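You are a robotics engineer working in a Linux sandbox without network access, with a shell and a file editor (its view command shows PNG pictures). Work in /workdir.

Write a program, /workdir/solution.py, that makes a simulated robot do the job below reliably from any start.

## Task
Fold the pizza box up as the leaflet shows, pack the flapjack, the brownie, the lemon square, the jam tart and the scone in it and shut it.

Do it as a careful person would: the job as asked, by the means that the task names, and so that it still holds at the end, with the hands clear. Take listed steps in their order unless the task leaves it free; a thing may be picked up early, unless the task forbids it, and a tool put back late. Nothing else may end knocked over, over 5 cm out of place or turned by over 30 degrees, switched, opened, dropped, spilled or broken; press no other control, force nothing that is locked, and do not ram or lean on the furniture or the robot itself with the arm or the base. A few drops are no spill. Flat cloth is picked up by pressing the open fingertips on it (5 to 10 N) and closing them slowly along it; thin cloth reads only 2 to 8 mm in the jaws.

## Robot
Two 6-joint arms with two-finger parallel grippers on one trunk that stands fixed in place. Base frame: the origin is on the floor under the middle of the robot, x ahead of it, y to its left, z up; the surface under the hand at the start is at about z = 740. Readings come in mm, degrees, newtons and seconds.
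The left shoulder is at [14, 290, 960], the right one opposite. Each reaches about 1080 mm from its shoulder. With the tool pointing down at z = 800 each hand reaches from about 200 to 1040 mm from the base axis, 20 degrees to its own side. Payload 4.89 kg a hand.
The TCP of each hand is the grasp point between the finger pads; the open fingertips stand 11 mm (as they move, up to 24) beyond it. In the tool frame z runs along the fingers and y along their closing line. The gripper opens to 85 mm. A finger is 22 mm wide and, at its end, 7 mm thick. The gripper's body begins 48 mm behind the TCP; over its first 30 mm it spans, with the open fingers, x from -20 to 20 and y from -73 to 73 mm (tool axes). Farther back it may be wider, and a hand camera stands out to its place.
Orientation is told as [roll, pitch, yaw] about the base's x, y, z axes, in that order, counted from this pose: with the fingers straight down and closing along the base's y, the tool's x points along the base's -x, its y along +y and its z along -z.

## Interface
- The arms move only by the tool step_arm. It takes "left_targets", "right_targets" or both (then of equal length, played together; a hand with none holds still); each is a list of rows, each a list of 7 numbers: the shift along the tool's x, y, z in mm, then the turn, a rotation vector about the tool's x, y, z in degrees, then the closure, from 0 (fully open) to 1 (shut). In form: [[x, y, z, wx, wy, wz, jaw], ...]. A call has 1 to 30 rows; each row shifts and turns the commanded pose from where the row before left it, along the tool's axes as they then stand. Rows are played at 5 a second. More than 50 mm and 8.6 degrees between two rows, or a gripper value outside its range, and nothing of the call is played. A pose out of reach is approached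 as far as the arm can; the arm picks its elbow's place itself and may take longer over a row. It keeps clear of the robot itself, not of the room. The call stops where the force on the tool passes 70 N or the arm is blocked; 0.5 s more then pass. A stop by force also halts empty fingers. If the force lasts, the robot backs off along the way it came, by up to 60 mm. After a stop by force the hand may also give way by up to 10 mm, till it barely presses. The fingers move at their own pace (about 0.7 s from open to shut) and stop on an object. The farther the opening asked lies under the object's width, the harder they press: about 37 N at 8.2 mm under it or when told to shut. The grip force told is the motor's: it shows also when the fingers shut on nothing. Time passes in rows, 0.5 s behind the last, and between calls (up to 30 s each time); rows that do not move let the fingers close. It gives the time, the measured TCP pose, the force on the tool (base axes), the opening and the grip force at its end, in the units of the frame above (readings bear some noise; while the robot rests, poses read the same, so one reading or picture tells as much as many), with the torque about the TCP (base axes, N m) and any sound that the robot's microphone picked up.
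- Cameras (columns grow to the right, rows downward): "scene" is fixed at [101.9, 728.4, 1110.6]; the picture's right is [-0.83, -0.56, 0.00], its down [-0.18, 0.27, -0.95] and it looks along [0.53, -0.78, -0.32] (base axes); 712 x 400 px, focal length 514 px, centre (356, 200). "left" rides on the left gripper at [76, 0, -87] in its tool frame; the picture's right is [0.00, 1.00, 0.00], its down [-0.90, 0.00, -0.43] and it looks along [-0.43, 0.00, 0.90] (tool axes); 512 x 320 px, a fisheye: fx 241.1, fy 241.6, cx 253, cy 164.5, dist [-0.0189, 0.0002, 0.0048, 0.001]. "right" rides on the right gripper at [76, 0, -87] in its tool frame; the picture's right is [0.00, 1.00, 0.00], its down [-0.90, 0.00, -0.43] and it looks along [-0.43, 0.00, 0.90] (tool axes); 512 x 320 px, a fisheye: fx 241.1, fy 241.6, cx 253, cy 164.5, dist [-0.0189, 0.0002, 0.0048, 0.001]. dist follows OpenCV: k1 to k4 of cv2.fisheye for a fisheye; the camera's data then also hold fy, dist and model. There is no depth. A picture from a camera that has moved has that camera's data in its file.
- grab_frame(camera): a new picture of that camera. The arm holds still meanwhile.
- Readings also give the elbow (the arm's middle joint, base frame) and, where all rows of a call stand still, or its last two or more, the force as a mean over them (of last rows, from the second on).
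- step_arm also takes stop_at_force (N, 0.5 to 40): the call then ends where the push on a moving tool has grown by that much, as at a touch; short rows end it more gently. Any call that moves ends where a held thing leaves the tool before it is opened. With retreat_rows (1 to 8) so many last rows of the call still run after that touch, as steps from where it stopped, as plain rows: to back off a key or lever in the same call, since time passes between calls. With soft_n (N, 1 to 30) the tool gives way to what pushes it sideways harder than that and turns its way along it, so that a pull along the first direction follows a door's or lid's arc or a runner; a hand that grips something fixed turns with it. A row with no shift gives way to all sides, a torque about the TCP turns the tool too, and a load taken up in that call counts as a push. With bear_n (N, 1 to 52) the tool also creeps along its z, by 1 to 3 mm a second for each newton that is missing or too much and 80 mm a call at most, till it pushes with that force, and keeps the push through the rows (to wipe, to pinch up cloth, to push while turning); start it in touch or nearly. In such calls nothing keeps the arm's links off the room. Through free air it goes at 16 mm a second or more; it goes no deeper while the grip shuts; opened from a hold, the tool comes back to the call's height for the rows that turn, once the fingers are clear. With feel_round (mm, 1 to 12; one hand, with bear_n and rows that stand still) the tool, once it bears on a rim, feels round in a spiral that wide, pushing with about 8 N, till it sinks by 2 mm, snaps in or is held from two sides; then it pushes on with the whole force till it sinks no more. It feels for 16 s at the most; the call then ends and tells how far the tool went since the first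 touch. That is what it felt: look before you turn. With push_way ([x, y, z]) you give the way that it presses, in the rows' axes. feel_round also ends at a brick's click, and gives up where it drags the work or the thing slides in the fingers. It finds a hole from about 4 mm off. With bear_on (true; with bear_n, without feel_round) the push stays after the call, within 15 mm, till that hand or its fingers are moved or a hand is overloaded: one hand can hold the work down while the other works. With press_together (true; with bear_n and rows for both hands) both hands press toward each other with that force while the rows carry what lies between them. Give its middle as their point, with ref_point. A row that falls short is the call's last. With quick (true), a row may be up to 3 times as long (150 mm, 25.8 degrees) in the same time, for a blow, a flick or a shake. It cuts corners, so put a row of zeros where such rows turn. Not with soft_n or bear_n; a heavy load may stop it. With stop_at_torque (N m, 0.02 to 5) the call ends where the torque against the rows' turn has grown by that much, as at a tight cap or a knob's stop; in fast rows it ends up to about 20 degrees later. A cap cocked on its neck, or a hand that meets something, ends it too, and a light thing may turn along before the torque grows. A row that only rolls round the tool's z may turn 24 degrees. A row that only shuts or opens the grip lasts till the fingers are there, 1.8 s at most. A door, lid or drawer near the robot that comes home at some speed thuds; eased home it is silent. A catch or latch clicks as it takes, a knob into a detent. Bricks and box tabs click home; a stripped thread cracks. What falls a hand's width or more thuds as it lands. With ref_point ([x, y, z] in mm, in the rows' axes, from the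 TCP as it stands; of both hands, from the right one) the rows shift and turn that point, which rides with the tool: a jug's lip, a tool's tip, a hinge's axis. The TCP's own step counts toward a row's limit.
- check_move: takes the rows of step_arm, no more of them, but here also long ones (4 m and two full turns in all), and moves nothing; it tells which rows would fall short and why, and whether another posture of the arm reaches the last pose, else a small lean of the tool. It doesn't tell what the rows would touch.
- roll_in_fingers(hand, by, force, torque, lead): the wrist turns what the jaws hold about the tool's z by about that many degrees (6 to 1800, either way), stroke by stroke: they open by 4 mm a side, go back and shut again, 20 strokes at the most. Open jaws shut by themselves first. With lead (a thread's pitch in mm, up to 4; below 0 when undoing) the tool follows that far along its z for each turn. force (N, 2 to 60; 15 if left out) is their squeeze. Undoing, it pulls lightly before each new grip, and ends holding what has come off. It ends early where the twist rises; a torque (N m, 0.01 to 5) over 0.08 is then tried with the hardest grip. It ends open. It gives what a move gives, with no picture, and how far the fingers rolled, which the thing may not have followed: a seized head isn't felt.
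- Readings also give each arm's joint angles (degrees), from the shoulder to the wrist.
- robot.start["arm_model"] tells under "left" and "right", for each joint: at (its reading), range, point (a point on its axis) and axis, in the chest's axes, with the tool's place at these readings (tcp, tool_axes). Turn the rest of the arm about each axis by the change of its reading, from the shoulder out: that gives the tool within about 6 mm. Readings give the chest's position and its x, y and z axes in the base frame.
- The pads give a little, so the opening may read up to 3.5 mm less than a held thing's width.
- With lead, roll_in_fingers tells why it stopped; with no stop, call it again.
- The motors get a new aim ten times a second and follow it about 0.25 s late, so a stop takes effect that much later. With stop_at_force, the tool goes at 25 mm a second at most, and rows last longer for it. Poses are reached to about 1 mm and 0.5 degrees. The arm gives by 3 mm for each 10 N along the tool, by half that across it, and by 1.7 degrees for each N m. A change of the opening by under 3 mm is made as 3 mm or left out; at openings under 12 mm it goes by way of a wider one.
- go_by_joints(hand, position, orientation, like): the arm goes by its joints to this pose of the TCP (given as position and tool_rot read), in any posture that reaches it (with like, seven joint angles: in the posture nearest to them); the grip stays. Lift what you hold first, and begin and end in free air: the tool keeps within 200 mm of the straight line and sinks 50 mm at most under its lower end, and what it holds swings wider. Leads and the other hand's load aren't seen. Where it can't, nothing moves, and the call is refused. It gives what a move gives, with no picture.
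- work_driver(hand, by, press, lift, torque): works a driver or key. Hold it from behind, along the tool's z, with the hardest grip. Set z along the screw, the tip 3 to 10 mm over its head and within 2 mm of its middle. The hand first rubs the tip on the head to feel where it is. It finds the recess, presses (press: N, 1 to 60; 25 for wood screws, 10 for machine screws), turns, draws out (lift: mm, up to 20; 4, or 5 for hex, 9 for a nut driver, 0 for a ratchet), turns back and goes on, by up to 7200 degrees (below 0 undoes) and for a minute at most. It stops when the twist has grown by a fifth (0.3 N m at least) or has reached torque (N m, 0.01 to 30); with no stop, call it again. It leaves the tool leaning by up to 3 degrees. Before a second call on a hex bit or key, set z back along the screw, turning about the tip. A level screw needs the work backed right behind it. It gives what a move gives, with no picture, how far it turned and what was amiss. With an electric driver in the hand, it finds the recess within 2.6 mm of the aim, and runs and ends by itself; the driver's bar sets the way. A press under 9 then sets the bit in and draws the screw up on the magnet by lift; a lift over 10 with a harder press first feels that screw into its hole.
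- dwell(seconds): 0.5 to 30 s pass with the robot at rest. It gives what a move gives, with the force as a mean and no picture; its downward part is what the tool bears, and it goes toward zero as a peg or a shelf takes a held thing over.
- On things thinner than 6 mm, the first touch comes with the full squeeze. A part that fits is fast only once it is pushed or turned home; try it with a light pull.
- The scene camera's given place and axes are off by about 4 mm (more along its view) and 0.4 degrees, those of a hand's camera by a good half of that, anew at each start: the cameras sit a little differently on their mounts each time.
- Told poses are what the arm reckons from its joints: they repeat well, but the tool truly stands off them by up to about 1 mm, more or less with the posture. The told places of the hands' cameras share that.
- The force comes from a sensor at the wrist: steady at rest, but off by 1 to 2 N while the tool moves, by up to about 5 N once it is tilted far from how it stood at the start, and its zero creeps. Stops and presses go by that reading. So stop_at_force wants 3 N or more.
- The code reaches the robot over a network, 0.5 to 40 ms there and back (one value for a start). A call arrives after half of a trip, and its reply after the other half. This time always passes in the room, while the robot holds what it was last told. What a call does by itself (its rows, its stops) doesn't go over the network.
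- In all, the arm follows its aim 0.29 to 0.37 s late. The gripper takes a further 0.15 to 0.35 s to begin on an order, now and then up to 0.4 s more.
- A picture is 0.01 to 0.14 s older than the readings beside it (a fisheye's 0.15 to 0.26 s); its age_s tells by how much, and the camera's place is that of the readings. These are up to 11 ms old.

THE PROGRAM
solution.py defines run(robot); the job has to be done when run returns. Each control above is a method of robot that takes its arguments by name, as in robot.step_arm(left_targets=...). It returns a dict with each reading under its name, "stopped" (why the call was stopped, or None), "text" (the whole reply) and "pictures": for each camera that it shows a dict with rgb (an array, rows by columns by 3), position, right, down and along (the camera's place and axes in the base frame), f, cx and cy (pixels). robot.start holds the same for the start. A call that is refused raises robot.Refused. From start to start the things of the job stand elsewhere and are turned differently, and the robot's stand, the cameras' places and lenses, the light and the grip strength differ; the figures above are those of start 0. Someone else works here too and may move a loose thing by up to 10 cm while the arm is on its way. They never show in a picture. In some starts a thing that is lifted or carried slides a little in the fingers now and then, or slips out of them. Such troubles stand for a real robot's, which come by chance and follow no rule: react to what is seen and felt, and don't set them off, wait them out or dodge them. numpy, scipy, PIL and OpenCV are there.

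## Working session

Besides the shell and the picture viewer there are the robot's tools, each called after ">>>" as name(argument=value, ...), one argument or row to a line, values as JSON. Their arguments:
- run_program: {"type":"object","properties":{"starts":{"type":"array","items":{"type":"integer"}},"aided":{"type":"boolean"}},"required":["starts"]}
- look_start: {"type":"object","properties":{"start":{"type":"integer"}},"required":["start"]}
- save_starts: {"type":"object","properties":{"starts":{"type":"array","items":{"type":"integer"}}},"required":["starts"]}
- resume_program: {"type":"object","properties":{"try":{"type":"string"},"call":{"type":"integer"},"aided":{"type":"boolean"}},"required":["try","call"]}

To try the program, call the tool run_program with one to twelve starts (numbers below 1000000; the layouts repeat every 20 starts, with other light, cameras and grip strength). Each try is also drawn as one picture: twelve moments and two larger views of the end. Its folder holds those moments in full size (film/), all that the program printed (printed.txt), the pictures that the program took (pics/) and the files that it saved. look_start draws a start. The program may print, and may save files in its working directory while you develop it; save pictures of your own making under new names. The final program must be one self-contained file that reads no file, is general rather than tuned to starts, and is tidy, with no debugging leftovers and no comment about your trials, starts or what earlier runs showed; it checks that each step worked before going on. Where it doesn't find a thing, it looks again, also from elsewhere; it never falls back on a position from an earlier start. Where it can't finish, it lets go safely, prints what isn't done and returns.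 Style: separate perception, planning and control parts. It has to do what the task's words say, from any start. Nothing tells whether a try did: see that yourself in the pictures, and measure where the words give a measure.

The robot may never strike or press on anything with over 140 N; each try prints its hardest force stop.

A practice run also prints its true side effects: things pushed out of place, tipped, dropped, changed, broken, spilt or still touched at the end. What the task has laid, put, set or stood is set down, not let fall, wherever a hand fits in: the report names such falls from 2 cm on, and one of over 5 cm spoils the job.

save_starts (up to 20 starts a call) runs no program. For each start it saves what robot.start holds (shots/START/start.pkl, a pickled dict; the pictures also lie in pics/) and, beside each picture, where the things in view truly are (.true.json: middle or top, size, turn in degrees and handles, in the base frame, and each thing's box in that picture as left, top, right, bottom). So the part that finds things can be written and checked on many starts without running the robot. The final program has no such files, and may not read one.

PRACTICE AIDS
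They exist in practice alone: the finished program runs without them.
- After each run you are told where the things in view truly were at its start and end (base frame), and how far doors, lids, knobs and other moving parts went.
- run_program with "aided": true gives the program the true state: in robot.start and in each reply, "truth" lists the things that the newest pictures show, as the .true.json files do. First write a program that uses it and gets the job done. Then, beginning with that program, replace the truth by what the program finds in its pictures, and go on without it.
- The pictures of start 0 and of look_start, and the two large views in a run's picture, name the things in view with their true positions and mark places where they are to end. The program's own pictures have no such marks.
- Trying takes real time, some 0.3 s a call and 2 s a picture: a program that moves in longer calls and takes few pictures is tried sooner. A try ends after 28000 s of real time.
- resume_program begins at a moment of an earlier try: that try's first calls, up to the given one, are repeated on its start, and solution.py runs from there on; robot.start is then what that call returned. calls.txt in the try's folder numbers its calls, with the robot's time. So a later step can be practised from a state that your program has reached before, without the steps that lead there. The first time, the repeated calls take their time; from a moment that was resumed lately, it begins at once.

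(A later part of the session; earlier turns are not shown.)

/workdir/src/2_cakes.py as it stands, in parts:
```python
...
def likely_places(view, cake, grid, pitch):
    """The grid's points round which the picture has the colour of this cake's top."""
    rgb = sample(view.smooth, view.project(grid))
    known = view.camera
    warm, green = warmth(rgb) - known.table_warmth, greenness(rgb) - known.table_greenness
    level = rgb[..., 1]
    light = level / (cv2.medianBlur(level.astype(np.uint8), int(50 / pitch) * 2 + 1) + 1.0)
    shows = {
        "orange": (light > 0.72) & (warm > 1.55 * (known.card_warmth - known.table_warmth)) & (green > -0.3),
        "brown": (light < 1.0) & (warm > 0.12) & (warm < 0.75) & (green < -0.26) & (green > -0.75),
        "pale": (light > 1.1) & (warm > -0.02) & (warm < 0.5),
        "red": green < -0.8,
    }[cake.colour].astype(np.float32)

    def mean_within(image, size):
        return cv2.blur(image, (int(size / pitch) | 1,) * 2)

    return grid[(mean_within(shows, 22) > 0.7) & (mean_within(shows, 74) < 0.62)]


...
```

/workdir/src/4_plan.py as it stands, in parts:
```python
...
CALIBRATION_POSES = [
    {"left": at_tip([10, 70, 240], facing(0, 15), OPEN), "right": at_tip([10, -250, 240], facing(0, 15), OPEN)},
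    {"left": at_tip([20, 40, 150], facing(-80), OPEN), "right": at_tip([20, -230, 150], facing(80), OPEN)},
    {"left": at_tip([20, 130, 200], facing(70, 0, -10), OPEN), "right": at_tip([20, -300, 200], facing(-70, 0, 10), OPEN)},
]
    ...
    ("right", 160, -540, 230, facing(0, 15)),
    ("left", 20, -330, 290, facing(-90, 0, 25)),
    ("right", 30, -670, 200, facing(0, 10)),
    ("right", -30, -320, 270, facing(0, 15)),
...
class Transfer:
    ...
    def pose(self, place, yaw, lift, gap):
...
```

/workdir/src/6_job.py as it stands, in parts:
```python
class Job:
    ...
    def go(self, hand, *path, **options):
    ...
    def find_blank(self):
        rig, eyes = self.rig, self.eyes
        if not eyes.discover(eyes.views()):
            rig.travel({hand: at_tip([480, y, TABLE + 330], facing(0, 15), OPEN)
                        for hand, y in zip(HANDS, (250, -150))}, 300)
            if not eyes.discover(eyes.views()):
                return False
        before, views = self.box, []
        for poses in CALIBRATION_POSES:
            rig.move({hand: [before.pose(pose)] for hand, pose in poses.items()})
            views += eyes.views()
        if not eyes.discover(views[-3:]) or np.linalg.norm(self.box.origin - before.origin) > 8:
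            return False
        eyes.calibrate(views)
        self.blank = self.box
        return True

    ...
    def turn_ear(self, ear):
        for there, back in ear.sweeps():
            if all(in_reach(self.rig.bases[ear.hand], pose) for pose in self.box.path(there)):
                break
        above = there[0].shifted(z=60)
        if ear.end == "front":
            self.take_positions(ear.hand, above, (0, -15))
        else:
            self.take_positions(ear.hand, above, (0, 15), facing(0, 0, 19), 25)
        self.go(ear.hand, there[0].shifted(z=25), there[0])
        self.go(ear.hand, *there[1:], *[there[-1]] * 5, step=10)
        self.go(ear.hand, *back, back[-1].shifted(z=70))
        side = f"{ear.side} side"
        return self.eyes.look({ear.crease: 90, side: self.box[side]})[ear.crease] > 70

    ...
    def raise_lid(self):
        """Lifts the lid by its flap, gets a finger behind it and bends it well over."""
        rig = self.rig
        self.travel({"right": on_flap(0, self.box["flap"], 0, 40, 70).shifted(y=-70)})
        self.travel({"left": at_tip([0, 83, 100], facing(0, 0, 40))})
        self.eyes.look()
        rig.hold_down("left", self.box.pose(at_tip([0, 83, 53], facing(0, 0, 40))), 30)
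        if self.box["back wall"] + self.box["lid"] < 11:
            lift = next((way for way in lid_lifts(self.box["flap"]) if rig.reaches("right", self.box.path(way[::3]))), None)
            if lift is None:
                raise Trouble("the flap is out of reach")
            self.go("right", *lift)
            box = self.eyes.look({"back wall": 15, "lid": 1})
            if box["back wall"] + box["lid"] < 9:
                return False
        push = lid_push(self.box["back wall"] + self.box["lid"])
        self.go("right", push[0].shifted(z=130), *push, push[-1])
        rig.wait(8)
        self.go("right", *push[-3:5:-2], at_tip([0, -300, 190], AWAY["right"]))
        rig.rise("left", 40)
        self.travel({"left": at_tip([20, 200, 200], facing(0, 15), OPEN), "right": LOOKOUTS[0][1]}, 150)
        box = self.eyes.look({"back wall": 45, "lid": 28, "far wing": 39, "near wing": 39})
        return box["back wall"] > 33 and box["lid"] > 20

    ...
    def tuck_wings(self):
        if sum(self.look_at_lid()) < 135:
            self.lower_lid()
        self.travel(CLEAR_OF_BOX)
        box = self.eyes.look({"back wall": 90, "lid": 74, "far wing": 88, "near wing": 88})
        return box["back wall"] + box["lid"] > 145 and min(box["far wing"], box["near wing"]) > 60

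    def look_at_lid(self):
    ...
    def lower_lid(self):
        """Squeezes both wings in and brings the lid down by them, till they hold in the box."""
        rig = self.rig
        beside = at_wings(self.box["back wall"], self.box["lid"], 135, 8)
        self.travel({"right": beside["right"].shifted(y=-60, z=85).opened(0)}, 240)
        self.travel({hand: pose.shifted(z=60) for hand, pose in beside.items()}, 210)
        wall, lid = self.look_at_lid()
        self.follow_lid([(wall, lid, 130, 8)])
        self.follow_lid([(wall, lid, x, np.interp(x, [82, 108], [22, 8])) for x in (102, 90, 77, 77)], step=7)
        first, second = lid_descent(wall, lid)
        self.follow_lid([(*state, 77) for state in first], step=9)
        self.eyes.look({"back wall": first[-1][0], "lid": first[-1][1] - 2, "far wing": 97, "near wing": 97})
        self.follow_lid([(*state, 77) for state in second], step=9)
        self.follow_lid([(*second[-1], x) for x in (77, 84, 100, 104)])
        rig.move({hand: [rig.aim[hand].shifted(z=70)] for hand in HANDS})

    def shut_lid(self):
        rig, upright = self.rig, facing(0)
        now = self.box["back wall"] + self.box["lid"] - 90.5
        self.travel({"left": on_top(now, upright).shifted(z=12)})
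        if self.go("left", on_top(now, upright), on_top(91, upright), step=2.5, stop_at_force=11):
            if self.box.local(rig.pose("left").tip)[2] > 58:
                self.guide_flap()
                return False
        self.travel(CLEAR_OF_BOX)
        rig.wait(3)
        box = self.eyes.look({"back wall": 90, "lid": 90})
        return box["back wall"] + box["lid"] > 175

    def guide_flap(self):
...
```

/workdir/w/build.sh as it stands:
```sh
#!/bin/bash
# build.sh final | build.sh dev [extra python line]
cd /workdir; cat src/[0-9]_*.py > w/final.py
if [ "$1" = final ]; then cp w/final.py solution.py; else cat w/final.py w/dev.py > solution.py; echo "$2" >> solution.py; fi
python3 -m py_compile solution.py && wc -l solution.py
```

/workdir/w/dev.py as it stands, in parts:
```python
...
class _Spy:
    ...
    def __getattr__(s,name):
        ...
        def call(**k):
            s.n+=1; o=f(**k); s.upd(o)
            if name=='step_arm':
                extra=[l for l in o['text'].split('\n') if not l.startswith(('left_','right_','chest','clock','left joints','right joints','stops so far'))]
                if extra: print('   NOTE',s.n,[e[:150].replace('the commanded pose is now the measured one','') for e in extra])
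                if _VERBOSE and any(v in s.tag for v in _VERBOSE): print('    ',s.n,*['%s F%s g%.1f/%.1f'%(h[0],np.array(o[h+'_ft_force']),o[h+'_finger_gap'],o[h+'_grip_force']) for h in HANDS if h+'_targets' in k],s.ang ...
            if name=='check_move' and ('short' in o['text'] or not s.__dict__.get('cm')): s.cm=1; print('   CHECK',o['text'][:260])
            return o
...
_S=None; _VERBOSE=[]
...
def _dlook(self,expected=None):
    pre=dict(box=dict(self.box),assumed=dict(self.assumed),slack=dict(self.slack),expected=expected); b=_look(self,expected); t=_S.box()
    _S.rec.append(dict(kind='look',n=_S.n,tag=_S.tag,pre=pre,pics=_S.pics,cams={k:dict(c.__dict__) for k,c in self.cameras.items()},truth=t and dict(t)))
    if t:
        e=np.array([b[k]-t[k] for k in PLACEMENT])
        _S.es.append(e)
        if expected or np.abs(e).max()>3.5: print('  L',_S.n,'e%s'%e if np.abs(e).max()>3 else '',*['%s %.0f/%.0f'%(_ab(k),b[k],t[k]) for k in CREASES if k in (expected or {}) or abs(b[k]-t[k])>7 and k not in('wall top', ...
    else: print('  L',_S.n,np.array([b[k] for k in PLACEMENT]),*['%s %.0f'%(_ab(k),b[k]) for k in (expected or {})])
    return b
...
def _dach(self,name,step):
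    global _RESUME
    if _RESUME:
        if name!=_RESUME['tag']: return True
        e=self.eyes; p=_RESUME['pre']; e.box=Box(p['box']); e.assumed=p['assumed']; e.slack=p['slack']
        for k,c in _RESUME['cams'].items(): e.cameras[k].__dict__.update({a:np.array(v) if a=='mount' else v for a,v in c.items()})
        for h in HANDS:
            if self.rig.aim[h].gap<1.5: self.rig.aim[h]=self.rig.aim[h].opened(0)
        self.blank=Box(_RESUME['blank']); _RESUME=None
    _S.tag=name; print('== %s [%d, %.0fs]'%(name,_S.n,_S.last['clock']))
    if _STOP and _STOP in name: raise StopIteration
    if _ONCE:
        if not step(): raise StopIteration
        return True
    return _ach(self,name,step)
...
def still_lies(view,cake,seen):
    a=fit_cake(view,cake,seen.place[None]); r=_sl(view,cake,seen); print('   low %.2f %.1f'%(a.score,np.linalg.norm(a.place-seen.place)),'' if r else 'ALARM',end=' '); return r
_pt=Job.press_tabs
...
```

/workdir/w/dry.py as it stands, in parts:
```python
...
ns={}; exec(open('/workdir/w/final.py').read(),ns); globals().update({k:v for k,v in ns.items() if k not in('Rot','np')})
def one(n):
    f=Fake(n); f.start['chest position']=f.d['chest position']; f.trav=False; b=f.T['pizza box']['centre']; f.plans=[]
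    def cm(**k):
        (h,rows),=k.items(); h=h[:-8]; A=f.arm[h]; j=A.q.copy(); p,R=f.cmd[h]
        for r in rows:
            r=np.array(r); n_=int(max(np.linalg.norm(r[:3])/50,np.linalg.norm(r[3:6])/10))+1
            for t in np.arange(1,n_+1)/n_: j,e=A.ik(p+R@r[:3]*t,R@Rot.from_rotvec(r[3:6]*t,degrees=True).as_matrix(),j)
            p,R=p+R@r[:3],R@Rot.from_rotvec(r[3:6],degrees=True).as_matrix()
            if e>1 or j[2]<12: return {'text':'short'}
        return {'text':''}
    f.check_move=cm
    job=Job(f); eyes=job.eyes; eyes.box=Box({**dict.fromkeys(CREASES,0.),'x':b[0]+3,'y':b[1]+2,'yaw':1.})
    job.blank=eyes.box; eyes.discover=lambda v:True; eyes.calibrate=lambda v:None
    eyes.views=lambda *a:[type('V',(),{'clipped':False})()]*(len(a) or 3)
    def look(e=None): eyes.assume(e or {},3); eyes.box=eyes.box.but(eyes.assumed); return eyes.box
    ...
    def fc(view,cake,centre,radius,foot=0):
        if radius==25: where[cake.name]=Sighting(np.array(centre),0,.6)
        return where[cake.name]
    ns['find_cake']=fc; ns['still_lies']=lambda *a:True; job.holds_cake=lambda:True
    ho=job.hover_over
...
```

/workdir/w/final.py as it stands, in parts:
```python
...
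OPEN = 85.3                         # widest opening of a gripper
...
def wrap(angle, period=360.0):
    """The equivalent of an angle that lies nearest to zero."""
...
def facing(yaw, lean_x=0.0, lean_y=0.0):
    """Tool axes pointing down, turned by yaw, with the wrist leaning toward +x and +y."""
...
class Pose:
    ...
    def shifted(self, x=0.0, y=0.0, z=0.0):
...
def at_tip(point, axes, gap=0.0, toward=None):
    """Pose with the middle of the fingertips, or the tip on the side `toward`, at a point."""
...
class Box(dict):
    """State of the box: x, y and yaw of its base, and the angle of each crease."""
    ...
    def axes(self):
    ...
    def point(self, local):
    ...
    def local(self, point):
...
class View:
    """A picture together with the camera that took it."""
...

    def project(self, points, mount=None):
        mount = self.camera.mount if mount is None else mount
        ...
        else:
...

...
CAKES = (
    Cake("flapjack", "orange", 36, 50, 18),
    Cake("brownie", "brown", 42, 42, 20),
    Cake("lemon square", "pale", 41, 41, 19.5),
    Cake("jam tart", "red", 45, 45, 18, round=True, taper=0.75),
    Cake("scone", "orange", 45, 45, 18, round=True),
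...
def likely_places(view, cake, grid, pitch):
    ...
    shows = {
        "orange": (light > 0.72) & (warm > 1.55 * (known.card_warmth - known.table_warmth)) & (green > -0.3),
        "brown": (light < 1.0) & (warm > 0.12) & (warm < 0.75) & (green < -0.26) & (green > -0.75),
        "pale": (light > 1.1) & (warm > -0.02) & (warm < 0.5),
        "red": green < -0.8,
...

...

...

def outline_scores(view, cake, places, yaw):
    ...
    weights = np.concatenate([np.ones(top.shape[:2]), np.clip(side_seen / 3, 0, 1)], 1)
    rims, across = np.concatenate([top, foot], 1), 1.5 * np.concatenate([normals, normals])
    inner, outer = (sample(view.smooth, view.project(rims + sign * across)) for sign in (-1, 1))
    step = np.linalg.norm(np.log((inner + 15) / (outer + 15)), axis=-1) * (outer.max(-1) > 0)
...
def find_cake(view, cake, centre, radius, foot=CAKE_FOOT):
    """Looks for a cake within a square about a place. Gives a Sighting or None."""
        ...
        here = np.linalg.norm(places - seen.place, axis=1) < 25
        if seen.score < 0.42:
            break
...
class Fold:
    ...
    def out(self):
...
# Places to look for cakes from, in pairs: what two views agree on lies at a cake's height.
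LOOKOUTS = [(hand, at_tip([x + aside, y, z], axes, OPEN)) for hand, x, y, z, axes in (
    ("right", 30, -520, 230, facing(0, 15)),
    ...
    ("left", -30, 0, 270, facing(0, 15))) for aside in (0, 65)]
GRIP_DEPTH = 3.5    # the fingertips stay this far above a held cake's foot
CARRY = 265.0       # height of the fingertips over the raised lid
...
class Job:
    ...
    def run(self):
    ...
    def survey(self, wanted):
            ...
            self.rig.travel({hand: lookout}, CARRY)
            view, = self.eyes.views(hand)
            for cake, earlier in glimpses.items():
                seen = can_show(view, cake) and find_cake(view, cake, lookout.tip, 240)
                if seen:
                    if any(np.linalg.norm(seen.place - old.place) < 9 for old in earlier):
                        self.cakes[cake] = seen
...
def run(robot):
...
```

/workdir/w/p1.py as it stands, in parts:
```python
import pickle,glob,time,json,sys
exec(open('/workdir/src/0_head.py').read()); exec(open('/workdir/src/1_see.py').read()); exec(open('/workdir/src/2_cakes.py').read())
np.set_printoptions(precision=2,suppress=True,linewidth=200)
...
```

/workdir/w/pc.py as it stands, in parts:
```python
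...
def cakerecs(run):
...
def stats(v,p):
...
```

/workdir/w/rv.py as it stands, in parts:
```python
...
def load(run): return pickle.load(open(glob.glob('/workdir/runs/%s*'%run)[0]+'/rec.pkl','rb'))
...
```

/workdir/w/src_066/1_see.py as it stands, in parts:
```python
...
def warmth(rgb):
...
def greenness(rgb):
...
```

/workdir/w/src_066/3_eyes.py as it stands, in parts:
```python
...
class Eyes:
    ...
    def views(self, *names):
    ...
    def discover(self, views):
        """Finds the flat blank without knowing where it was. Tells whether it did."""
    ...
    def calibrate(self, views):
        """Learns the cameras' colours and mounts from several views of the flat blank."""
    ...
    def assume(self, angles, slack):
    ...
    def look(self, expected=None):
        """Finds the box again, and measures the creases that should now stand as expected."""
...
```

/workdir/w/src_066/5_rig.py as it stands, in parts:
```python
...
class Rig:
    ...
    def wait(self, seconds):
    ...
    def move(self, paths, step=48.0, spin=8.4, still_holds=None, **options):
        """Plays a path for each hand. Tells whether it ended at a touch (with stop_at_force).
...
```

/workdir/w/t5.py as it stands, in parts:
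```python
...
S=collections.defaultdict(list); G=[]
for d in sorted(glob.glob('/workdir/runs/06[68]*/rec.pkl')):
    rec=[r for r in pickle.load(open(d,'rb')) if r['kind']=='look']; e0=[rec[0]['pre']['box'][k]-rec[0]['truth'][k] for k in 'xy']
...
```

```bash
cd /workdir; cat > w/ed.py <<'E'
class F:
    def __init__(s,p): s.p='/workdir/'+p; s.s=open(s.p).read()
    def rep(s,a,b):
        assert s.s.count(a)==1,(s.s.count(a),a)
        s.s=s.s.replace(a,b); open(s.p,'w').write(s.s); return s
J=lambda:F('src/6_job.py'); P=lambda:F('src/4_plan.py'); C=lambda:F('src/2_cakes.py'); R=lambda:F('src/5_rig.py'); S=lambda:F('src/1_see.py'); EY=lambda:F('src/3_eyes.py'); D=lambda:F('w/dev.py')
E
cd w; python3 - <<'E'
from ed import *
j=J()
j.rep('''        before, views = self.box, []
        for poses in CALIBRATION_POSES:
            rig.move({hand: [before.pose(pose)] for hand, pose in poses.items()})
            views += eyes.views()
        if not eyes.discover(views[-3:]) or np.linalg.norm(self.box.origin - before.origin) > 8:
            return False
        eyes.calibrate(views)
''','''        roughly, views, places = self.box, [], []
        for poses in CALIBRATION_POSES:
            rig.move({hand: [roughly.pose(pose)] for hand, pose in poses.items()})
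            views += eyes.views()
            if not eyes.discover(views[-3:]):
                return False
            places.append(self.box.origin)
        if np.ptp(places, axis=0).max() > 16:
            return False
        eyes.calibrate(views)
''')
j.rep('''        self.go(ear.hand, *back, back[-1].shifted(z=70))
''','''        if ear.end == "back":       # Short of square, it would overhang the back wall and lock it.
            self.rig.wait(7)
        self.go(ear.hand, *back, back[-1].shifted(z=70))
''')
j.rep('''        return self.eyes.look({ear.crease: 90, side: self.box[side]})[ear.crease] > 70''','''        return self.eyes.look({ear.crease: 90, side: self.box[side]})[ear.crease] > (84 if ear.end == "back" else 70)''')
j.rep('at_tip([0, 83, 100]','at_tip([0, 81, 100]').rep('at_tip([0, 83, 53]','at_tip([0, 81, 53]')
j.rep('''        box = self.eyes.look({"back wall": 90, "lid": 74, "far wing": 88, "near wing": 88})
        return box["back wall"] + box["lid"] > 145 and min(box["far wing"], box["near wing"]) > 60
''','''        self.eyes.assume({"far wing": 87, "near wing": 87}, 3.0)
        box = self.eyes.look({"back wall": 90, "lid": 72})
        return box["back wall"] + box["lid"] > 145
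''')
j.rep('''        self.eyes.look({"back wall": first[-1][0], "lid": first[-1][1] - 2, "far wing": 97, "near wing": 97})
''','''        self.eyes.assume({"far wing": 99, "near wing": 99}, 4.0)
        self.eyes.look({"back wall": first[-1][0] - 3, "lid": first[-1][1] - 3})
''')
j.rep('''        box = self.eyes.look({"back wall": 90, "lid": 90})
        return box["back wall"] + box["lid"] > 175
''','''        box = self.eyes.look({"back wall": 90, "lid": 90, "far wing": 88, "near wing": 88})
        return box["back wall"] + box["lid"] > 175 and min(box["far wing"], box["near wing"]) > 60
''')
C().rep('''    warm, green = warmth(rgb) - known.table_warmth, greenness(rgb) - known.table_greenness
''','''    warm = warmth(rgb) - known.table_warmth
    green = greenness(rgb) - max(known.table_greenness, 0.22)    # Overexposed, the table loses its tint.
''')
P().rep('''    ("left", 20, -330, 290, facing(-90, 0, 25)),
''','''    ("right", -105, -560, 190, facing(0, 10)),
    ("left", 20, -330, 290, facing(-90, 0, 25)),
''')
d=D()
d.rep("""if expected or np.abs(e).max()>3.5: print(""","""if expected or np.abs(e).max()>4.5: print(""").rep("if np.abs(e).max()>3 else","if np.abs(e).max()>4 else")
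d.rep("print('== %s [%d, %.0fs]'%(name,_S.n,_S.last['clock']))","print('== %s [%d,'%(name,_S.n),end='')")
d.rep("print('   low %.2f %.1f'%(a.score,np.linalg.norm(a.place-seen.place)),'' if r else 'ALARM',end=' '); return r","print(' %.2f'%a.score if r else 'ALARM %.2f'%a.score,end=' '); return r")
d.rep("""[e[:150].replace('the commanded pose is now the measured one','') for e in extra])""","""*[e[:120].replace('the commanded pose is now the measured one','').replace('the held thing left the tool','left').replace('stopped in ','') for e in extra])""")
d.rep("""if name=='check_move' and ('short' in o['text'] or not s.__dict__.get('cm')): s.cm=1; print('   CHECK',o['text'][:260])""","""if name=='check_move' and 'short' in o['text']: print(' short',end='')""")
E
./build.sh dev; python3 pd.py 068_start110 | cut -c1-900; python3 pd.py 068_start117 066_start101 | cut -c1-700
```

```text
1665 solution.py
296f:1,-1|0|42 296b:-1,1|-0|67 296j:-1,2||43 296s:MISS 299f:-1,-0|-2|44 299b:1,0|-1|63 299j:1,2||47 303f:-2,1|-0|60 320f:MISS 323b:-0,1|0|73 323j:-1,2||52 323s:-1,2||44 326b:1,0|0|63 326j:1,2||45 336b:-1,3|1|64 336l:-1,2|-0|47 339b:0,3|0|62 339l:0,2|-2|46 344b:-1,1|0|73 347b:-0,1|-0|70 347j:-1,2||48 347s:MISS 350b:1,0|0|65 350j:0,2||48 360b:-1,2|1|63 360l:-1,1|1|46 363b:0,3|-1|61 363l:1,2|-2|47 368b:-1,0|0|72 371b:-0,0|-0|69 371j:-1,2||47 371s:MISS 374b:1,0|-1|64 374j:1,2||48 384b:-1,2|-0|63 384l:-1,2|1|47 387b:0,3|-2|61 387l:-0,2|-2|46 392b:-1,1|0|72 395b:-1,1|0|72 395j:-1,2||51 395s:MISS 398b:1,0|0|65 398j:2,3||50 408b:-1,3|3|63 408l:-1,1|-0|46 411b:0,3|-2|62 411l:1,2|1|47 416b:-1,1|0|72 419b:-0,0|-0|72 419j:-1,2||50 419s:MISS 422b:1,1|-1|65 422j:2,2||50 432b:-1,3|2|63 432l:-0,2|1|47 435b:-0,3|-2|62 435l:0,2|-2|45 440b:-1,1|0|71 446b:-1,1|-0|71 446j:-1,1||48 446s:MISS 449b:1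,0|-1|64 44
299f:1,-0|-0|56 299b:2,-0|-1|74 299l:2,-1|0|54 299j:3,2||55 299s:1,-0||51 302b:2,-0|-1|66 302l:1,-1|-1|57 302j:4,1||54 302s:1,-1||49 305j:-1,2||57 308f:551,21|76|46! 312f:0,-1|0|52 312b:1,-0|-1|58 312l:1,-1|0|42 312j:3,0||52 317f:2,-1|-0|64 334f:1,-1|0|70 341b:2,-2|-0|69 341l:2,-1|1|55 341j:2,2||55 341s:2,-1||51 344b:1,-3|-10|60 344l:2,-1|-2|55 344j:3,1||54 344s:0,-1||49 348b:2,1|0|77 365b:1,-0|-1|61 369l:2,1|0|66 386l:2,0|1|80 390j:1,0||67 409j:2,0||80 413s:2,1||60 430s:1,1||69 438f:-1,1|0|78 438b:-0,-2|-1|47 438l:0,-0|0|87 438j:0,-0||77 438s:-0,0||72 
331f:1,-3|0|58 331b:-1,-2|-0|74 331l:2,-2|1|62 331j:-0,-2||58 331s:1,-2||52 334f:1,-2|1|55 334b:0,-2|-0|75 334l:2,-2|1|61 334j:0,-2||57 334s:1,-2||56 338f:3,-2|0|68 345f:4,-2|1|69 348f:2,-3|1|59 352f:2,-1|-0|70 356b:2,-1|-0|77 363b:-5,2|-1|48! 366b:3,0|3|63 370b:1,-1|3|54 384l:4,-3|0|70 387l:4,-2|-3|64 391l:0,-1|0|79 395j:1,-1||68 402j:3,0||77 405j:2,0||69 409j:2,-0||79 413s:1,-1||63 420s:4,-1||66 423s:5,-0||60 427s:2,-0||59 435f:0,-1|0|71 435b:-1,-1|3|47 435l:1,-1|-1|84 435j:1,-0||72 435s:1,-1||64 
```

```bash
cd /workdir/w; cat > pe.py <<'E'
from pc import *
import collections
from multiprocessing import Pool
def one(run):
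  S=collections.defaultdict(list); out=[]
  for r in cakerecs(run):
    if not r['truth'] or r['args'][2]==14 or (run.endswith('110') and r['n']>400): continue
    v=r['view']; k=r['cake']; s=find_cake(v,k,*r['args'][1:]); c=np.array(r['truth']['centre'],float); q=v.project(c); vis=30<q[0]<480 and 20<q[1]<185 and np.abs(c-r['args'][1])[:2].max()<r['args'][2]
    if s is None:
        if vis: out.append('%d%s%s:MISS'%(r['n'],r['name'][0].upper(),k.name[0]))
        continue
    e=np.abs(s.place-c)[:2].max(); y=0 if k.round else abs(wrap(s.yaw-r['truth']['yaw'],k.symmetry))
    if e>4.5 or y>6: out.append('%d%s:%.0f/%.0f|%d'%(r['n'],k.name[0],e,y,100*s.score))
    else: S[k.name[0]].append(s.score)
  return run[-3:]+' '+' '.join('%s%d'%(k,100*min(v)) for k,v in S.items())+' | '+' '.join(out)
runs=[d.split('/')[-2] for p in sys.argv[1:] for d in sorted(glob.glob('/workdir/runs/%s*/rec.pkl'%p))]
print(*Pool(2).map(one,runs),sep='\n')
E
export OMP_NUM_THREADS=1; python3 pe.py 066 068; python3 - <<'E'
from ed import *
C().rep('''    rims, across = np.concatenate([top, foot], 1), 1.5 * np.concatenate([normals, normals])
''','''    blur = max(1.5, 2.2 * np.linalg.norm(sight, axis=-1).mean() / view.lens["f"])
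    rims, across = np.concatenate([top, foot], 1), blur * np.concatenate([normals, normals])
''')
E
./build.sh dev; python3 pe.py 066 068
```

```text
101 f55 b47 l61 j57 s52 | 
114 f53 b48 l70 j54 s56 | 
118 f57 b51 l65 j55 s50 | 
100 f54 b55 l63 j53 s57 | 301f:6/4|47
103 f56 b46 l61 s55 j56 | 335j:5/0|56
104 f51 b54 l56 j54 s49 | 
109 f53 b51 l62 j54 s45 | 
110 f42 b61 j43 s44 l46 | 296Rs:MISS 320Rf:MISS 347Rs:MISS 371Rs:MISS 395Rs:MISS
117 f52 b47 l42 j52 s49 | 308f:551/76|46 344b:3/10|60
1666 solution.py
101 f67 b53 l69 j68 s60 | 
114 f65 b52 l73 j68 s62 | 
118 f67 b54 l65 j70 s60 | 
100 f60 b60 l70 j67 s60 | 
103 f67 b52 l69 s62 j69 | 335j:6/0|70
104 f66 b56 l66 j69 s63 | 
109 f66 b53 l67 j66 s62 | 
110 f57 b73 j59 s49 l66 | 299f:1/7|55 320Rf:MISS 377b:7/10|43
117 f65 b52 l62 j67 s61 | 302f:10/2|45 305f:540/4|63 305b:12/9|45 305l:408/0|55 308f:552/76|64 308l:470/39|56 308s:496/0|55
```

```bash
cd /workdir/w; cat > t6.py <<'E'
from pc import *
ims={}
for r in cakerecs('068_start117'):
    if r['n'] in (302,305,308):
        v=r['view']; s=find_cake(v,r['cake'],*r['args'][1:]); im=ims.setdefault(r['n'],v.rgb[...,::-1].astype(np.uint8).copy())
        if s:
            q=v.project(s.place).astype(int); cv2.putText(im,r['cake'].name[0],tuple(map(int,q)),0,.6,(255,0,0),2); print(r['n'],r['cake'].name,s.place.round(),stats(v,s.place))
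cv2.imwrite('t.png',np.hstack(list(ims.values())))
E
python3 t6.py
```

```text
302 flapjack [ 468. -188.  762.] lev 139 warm 0.86 green 0.11 (card 0.42)
302 brownie [ 526. -213.  764.] lev 70 warm 0.29 green -0.36 (card 0.42)
302 lemon square [ 495. -277.  763.] lev 237 warm 0.09 green -0.07 (card 0.42)
302 jam tart [ 562. -301.  762.] lev 48 warm 1.08 green -1.59 (card 0.42)
302 scone [ 529. -367.  762.] lev 156 warm 0.96 green 0.11 (card 0.42)
305 flapjack [ 998. -132.  762.] lev 78 warm 0.99 green 0.03 (card 0.42)
305 brownie [ 536. -213.  764.] lev 70 warm 0.27 green -0.35 (card 0.42)
305 lemon square [ 901. -490.  763.] lev 105 warm 0.01 green -0.24 (card 0.42)
305 jam tart [ 562. -302.  762.] lev 45 warm 1.10 green -1.66 (card 0.42)
308 flapjack [1010. -166.  762.] lev 97 warm 0.81 green -0.12 (card 0.42)
308 lemon square [963. -96. 763.] lev 105 warm 0.02 green -0.23 (card 0.42)
308 scone [1025. -147.  762.] lev 97 warm 1.03 green 0.04 (card 0.42)
```

View /workdir/w/t.png

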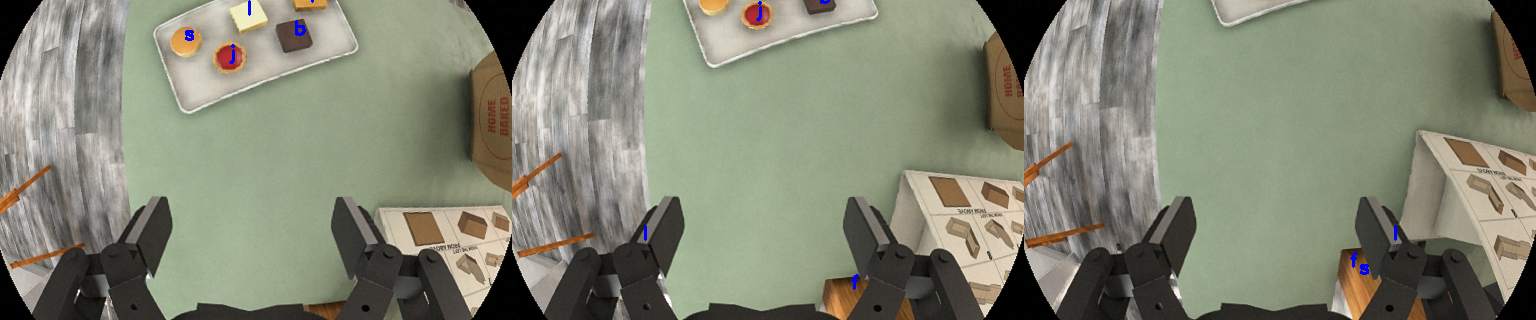

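```bash
cd /workdir/w; python3 - <<'E'
from ed import *
S().rep('''    def project(self, points, mount=None):''','''    def above_fingers(self):
        """The part of a hand camera's view that its own fingers leave free."""
        return View(self.name, {**self.lens, "rgb": self.rgb[:205]}, self.camera)

    def project(self, points, mount=None):''')
p=P(); a=p.s.index('LOOKOUTS = ['); b=p.s.index('GRIP_DEPTH =')
p.rep(p.s[a:b],'''LOOKOUTS = [(hand, at_tip([x, y, z] - aside * axes[:, 1], axes, OPEN)) for hand, x, y, z, axes in (
    ("right", 70, -510, 230, facing(0, 15)),
    ("right", 210, -520, 230, facing(0, 15)),
    ("right", -50, -510, 230, facing(0, 15)),
    ("left", 70, -330, 290, facing(-90, 0, 25)),
    ("right", 300, -540, 230, facing(0, 15)),
    ("right", 60, -270, 280, facing(0, 15)),
    ("left", 60, 90, 280, facing(0, 15))) for aside in (0, 90)]
''')
J().rep('''            view, = self.eyes.views(hand)
            for cake, earlier in glimpses.items():
''','''            view = self.eyes.views(hand)[0].above_fingers()
            for cake, earlier in glimpses.items():
''').rep("old.place) < 9 for","old.place) < 7 for")
C().rep("seen.score < 0.42","seen.score < 0.45")
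E
./build.sh dev; cat > t7.py <<'E'
from rv import *
from multiprocessing import Pool
def one(d):
    rec=pickle.load(open(d,'rb')); out=[]; n=0; b=Box(rec[0]['truth'])
    for r in [r for r in rec if r['kind']=='look' and ('side' in r['tag'] or 'wing' in r['tag'] or 'lid' in r['tag'])][::3]:
        for v in views(r)[1:]:
            if v.place[2]<900: continue
            n+=1
            for k in CAKES:
                s=find_cake(v,k,b.point([360,-110,0]),170)
                if s and b.local(s.place)[1]>-370: out.append('%s%d%s'%(k.name[0],100*s.score,b.local(s.place)[:2].round().astype(int)))
    return d.split('/')[-2][-3:]+' %d views '%n+' '.join(out)
print(*Pool(2).map(one,sorted(glob.glob('/workdir/runs/06[68]*/rec.pkl'))),sep='\n')
E
OMP_NUM_THREADS=1 python3 t7.py | cut -c1-330
```

```text
1670 solution.py
101 9 views l52[194 -60] l51[197 -50] l58[210 -46] l50[ 201 -130] l61[479   7] l66[347 -79] l65[ 386 -180] l59[ 316 -155] f59[ 481 -110] l48[ 300 -263]
114 12 views l58[ 292 -136] l52[188 -41] l59[192 -94] l45[ 192 -156] l47[ 211 -217] l46[ 204 -220] l45[ 203 -219] l54[ 262 -224] l69[ 473 -175] l74[ 300 -144] l60[333 -85] l64[ 276 -198]
118 9 views l54[192 -59] l52[200 -48] l58[209 -48] l52[ 200 -142] l57[407  -4] l68[329 -64] l64[ 382 -186] l64[ 293 -147] l52[ 221 -127]
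100 9 views l51[231  39] l49[206 -80] l58[218 -50] l45[ 215 -258] l52[ 214 -144] l64[340 -63] l68[ 394 -184] l65[ 228 -144] l71[389 -20]
103 15 views l52[ 192 -100] l56[ 300 -238] l55[234 -36] l48[208 -92] l67[ 224 -135] l69[ 492 -272] l71[ 294 -257] l55[ 245 -179] l55[198 -96] l59[211 -97] l63[ 313 -248] l62[361   3] l54[281 -97] l62[450  34] f54[ 425 -281] l60[246 -26]
104 9 views l46[ 192 -106] l46[193 -47] l60[210 -63] l48[ 208 -266] l47[ 193 -155] l61[334 -69] l71[ 395 -174] l65[ 218 -143] l68[351 -20]
109 9 views l50[221  41] l49[193 -56] l53[205 -48] l60[302 -64] l54[315 -83] l62[336 -52] l59[ 204 -252] l60[ 308 -148] b46[ 511 -273] l62[ 378 -100]
110 7 views l58[ 275 -125] l61[ 257 -231] f49[ 217 -108] l57[206 -55] f51[ 205 -275] l56[ 511 -109] f52[ 250 -123] l51[288  24] l61[305 -22] f59[ 234 -105] l65[ 378 -204]
117 9 views l49[225  26] l50[200 -56] l58[222 -52] l52[310 -54] l65[493  24] l66[343 -65] l65[ 391 -182] l61[300 -52] l67[504 -48]
```

```bash
cd /workdir/w; python3 - <<'E'
from ed import *
C().rep('''        "orange": (light > 0.72) & (warm > 1.55 * (known.card_warmth - known.table_warmth)) & (green > -0.3),
''','''        "orange": (light > 0.72) & (((warm > 0.66) & (green > -0.2)) | ((warm > 0.3) & (green > 0.15))),
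''').rep('''(light > 1.1) & (warm > -0.02) & (warm < 0.5),''','''(light > 1.1) & (warm > -0.02) & (warm < 0.5) & ((green > -0.12) | (level > 240)),''')
E
./build.sh dev; export OMP_NUM_THREADS=1; python3 t7.py | cut -c1-230; python3 pe.py 066 068; python3 dry.py 2>&1 | cut -c1-200 | grep -E "^[0-9]|pack|Could|Not" | head -40
```

```text
1670 solution.py
101 9 views f55[ 497 -111]
114 12 views 
118 9 views 
100 9 views l46[192 -98] l54[ 398 -197]
103 15 views f54[217 -10]
104 9 views l67[ 391 -188]
109 9 views l61[ 391 -182] b46[ 511 -273]
110 7 views l54[254 -24] l45[ 204 -154] l47[276  19] l62[ 376 -211]
117 9 views 
101 f67 b53 l69 j68 s60 | 
114 f65 b52 l73 j68 s62 | 
118 f67 b54 l65 j70 s60 | 
100 f60 b60 l70 j67 s60 | 
103 f67 b52 l69 s62 j69 | 335j:6/0|70
104 f66 b56 l66 j69 s63 | 
109 f66 b53 l67 j66 s62 | 
110 f57 b73 j59 s49 l66 | 299f:1/7|55
117 f65 b52 l62 j67 s61 | 302f:10/2|45 305f:540/4|63 305b:12/9|45 305l:467/14|45 308f:552/76|64 308s:496/0|55
  File "<string>", line 1446, in pack
```

```bash
cd /workdir/w; sed -i "s/type('V',(),{'clipped':False})()/type('V',(),{'clipped':False,'above_fingers':lambda s:s})()/" dry.py; python3 - <<'E'
from ed import *
F('w/dry.py').rep("        return where[cake.name]\n","        f.nf=getattr(f,'nf',0)+(radius>100)\n        return None if ALL and radius>100 and f.nf<62 else where[cake.name]\n").rep("def one(n):","import os; ALL=os.environ.get('ALL')\ndef one(n):")
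E
export OMP_NUM_THREADS=1; ALL=1 python3 dry.py 2>&1 | cut -c1-200 | grep -E "pack|Could|Not|Error" | head -20
```

```text
3 528 r75/91/0 r8 r-9/1/0 r16 r-3/1/0 r15 r3/1/0 r25 r-6/1/0 rinf Could not pack the flapjack at this go: the flapjack is not to be seen.
4 522 r-89/-89/0 r7 r7/1/0 r16 r13/1/0 r16 r4/1/0 r11 r-5/1/0 rinf Could not pack the flapjack at this go: the flapjack is not to be seen.
5 527 r44/91/0 r7 r-40/1/0 r15 r-34/1/0 r16 r2/1/0 r36 r-7/1/0 rinf Could not pack the flapjack at this go: the flapjack is not to be seen.
9 526 r39/91/0 r8 r45/1/0 r17 r-39/1/0 r17 r-3/1/0 r36 r3/1/10 rinf Could not pack the flapjack at this go: the flapjack is not to be seen.
10 522 r73/91/0 r8 r-11/1/0 r17 r-5/1/10 r14 r1/1/0 r24 r-8/1/10 rinf Could not pack the flapjack at this go: the flapjack is not to be seen.
11 521 r86/91/0 r8 r2/1/10 r13 r8/1/0 r15 r-1/1/0 r12 r5/1/0 rinf Could not pack the flapjack at this go: the flapjack is not to be seen.
12 519 r-2/-89/0 r7 r4/1/0 r18 r10/1/0 r15 r1/1/0 r20 r7/1/0 rinf Could not pack the flapjack at this go: the flapjack is not to be seen.
13 528 r-85/-89/0 r7 r11/1/0 r16 r17/1/0 r15 r-7/1/0 r5 r-1/1/0 rinf Could not pack the flapjack at this go: the flapjack is not to be seen.
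14 519 r21/91/0 r7 r27/1/0 r17 r33/1/0 r16 r-6/1/0 r35 r0/1/0 rinf Could not pack the flapjack at this go: the flapjack is not to be seen.
18 524 r-7/-89/0 r7 r-1/1/0 r18 r5/1/0 r15 r-4/1/0 r20 r2/1/0 rinf Could not pack the flapjack at this go: the flapjack is not to be seen.
19 526 r-22/-89/0 r7 r-16/1/0 r18 r-10/1/0 r15 r-4/1/0 r8 r2/1/0 rinf Could not pack the flapjack at this go: the flapjack is not to be seen.
0 517 r26/91/0 r7 r32/1/0 r17 r38/1/0 r16 r-1/1/0 r35 r5/1/0 rinf Could not pack the flapjack at this go: the flapjack is not to be seen.
1 526 r-45/-89/0 r8 r-39/1/0 r17 r-33/1/0 r15 r3/1/0 r7 r-6/1/0 rinf Could not pack the flapjack at this go: the flapjack is not to be seen.
2 525 r-30/-89/0 r8 r-24/1/0 r17 r-18/1/0 r16 r3/1/0 r5 r-6/1/0 rinf Could not pack the flapjack at this go: the flapjack is not to be seen.
6 527 r-88/-89/0 r7 r8/1/0 r15 r14/1/0 r15 r5/1/0 r11 r-4/1/0 rinf Could not pack the flapjack at this go: the flapjack is not to be seen.
7 519 r-14/-89/0 r8 r-8/1/0 r17 r-2/1/0 r16 r4/1/0 r8 r-5/1/0 rinf Could not pack the flapjack at this go: the flapjack is not to be seen.
8 518 r24/91/0 r8 r30/1/0 r16 r36/1/0 r16 r-3/1/0 r35 r3/1/0 rinf Could not pack the flapjack at this go: the flapjack is not to be seen.
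15 522 r80/91/0 r8 r-4/1/0 r16 r2/1/0 r16 r-7/1/0 r12 r-1/1/0 rinf Could not pack the flapjack at this go: the flapjack is not to be seen.
16 520 r88/91/0 r7 r4/1/0 r16 r10/1/0 r17 r1/1/0 r12 r7/1/0 rinf Could not pack the flapjack at this go: the flapjack is not to be seen.
17 519 r-78/-89/0 r8 r18/1/-10 r14 r24/1/0 r16 r0/1/0 r5 r6/1/0 rinf Could not pack the flapjack at this go: the flapjack is not to be seen.
```

```bash
cd /workdir/w; ALL=1 OMP_NUM_THREADS=1 timeout 550 python3 dry.py > dry_out.txt 2>&1; grep -vc xxxx dry_out.txt; grep -E "^pack" dry_out.txt | head -50; tail -30 dry_out.txt
```

```text
33
pack the flapjack | elbow -15 right s16 | leaflet 2 palm s12

5 527 r44/91/0 r7 r-40/1/0 r15 r-34/1/0 r16 r2/1/0 r36 r-7/1/0 rinf Could not pack the flapjack at this go: the flapjack is not to be seen.

9 526 r39/91/0 r8 r45/1/0 r17 r-39/1/0 r17 r-3/1/0 r36 r3/1/10 rinf Could not pack the flapjack at this go: the flapjack is not to be seen.

10 522 r73/91/0 r8 r-11/1/0 r17 r-5/1/10 r14 r1/1/0 r24 r-8/1/10 rinf Could not pack the flapjack at this go: the flapjack is not to be seen.

11 521 r86/91/0 r8 r2/1/10 r13 r8/1/0 r15 r-1/1/0 r12 r5/1/0 rinf Could not pack the flapjack at this go: the flapjack is not to be seen.

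15 522 r80/91/0 r8 r-4/1/0 r16 r2/1/0 r16 r-7/1/0 r12 r-1/1/0 rinf Could not pack the flapjack at this go: the flapjack is not to be seen.

16 520 r88/91/0 r7 r4/1/0 r16 r10/1/0 r17 r1/1/0 r12 r7/1/0 rinf Could not pack the flapjack at this go: the flapjack is not to be seen.

17 519 r-78/-89/0 r8 r18/1/-10 r14 r24/1/0 r16 r0/1/0 r5 r6/1/0 rinf Could not pack the flapjack at this go: the flapjack is not to be seen.

fold the far side up | arms 29 link-1/link1  L[75  3 37] R[-26 -29  14] s1
fold the near side up | arms 20 link-1/link-1  L[27 31 15] R[-69   1  37] s9
turn the far front ear in | arms 23 link-1/palm T L[27 31 99] R[-57 -17 103] s0
crease the inner wall | arms 23 palm/link1  L[ 2 73 21] R[  4 -28  14] s1
lift the front wall | arms 38 palm/palm  L[ 1 93 86] R[  4 -28  14] s0
roll the front wall over and latch it | arms 21 body/link-1  L[-20  88  36] R[58 72 87] s18
turn the far back ear in | card -1 llink1[ 3. 25. 18.] s7
turn the near back ear in | card -1 llink1[ 3. 25. 18.] s7
crease the near wing | arms 22 palm/palm  L[  44 -184   15] R[ -56 -214   32] s1 | card -1 llink1[ 3. 25. 18.] s7
crease the far wing | arms 22 palm/palm  L[ -32 -185   15] R[  69 -212   32] s0
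crease the flap | arms 18 palm/palm  L[  16 -184   15] R[ -41 -240   17] s1
raise the back wall and the lid | arms 22 upper/w2  L[ 1 98 64] R[  -6 -185  192] s1
pack the flapjack | elbow -15 right s16 | leaflet 2 palm s12
tuck the wings in | card -8 rlink1[-70. -46. 156.] s7
press the lid shut | card -0 lpad1[  4. -54. 118.] s9
```

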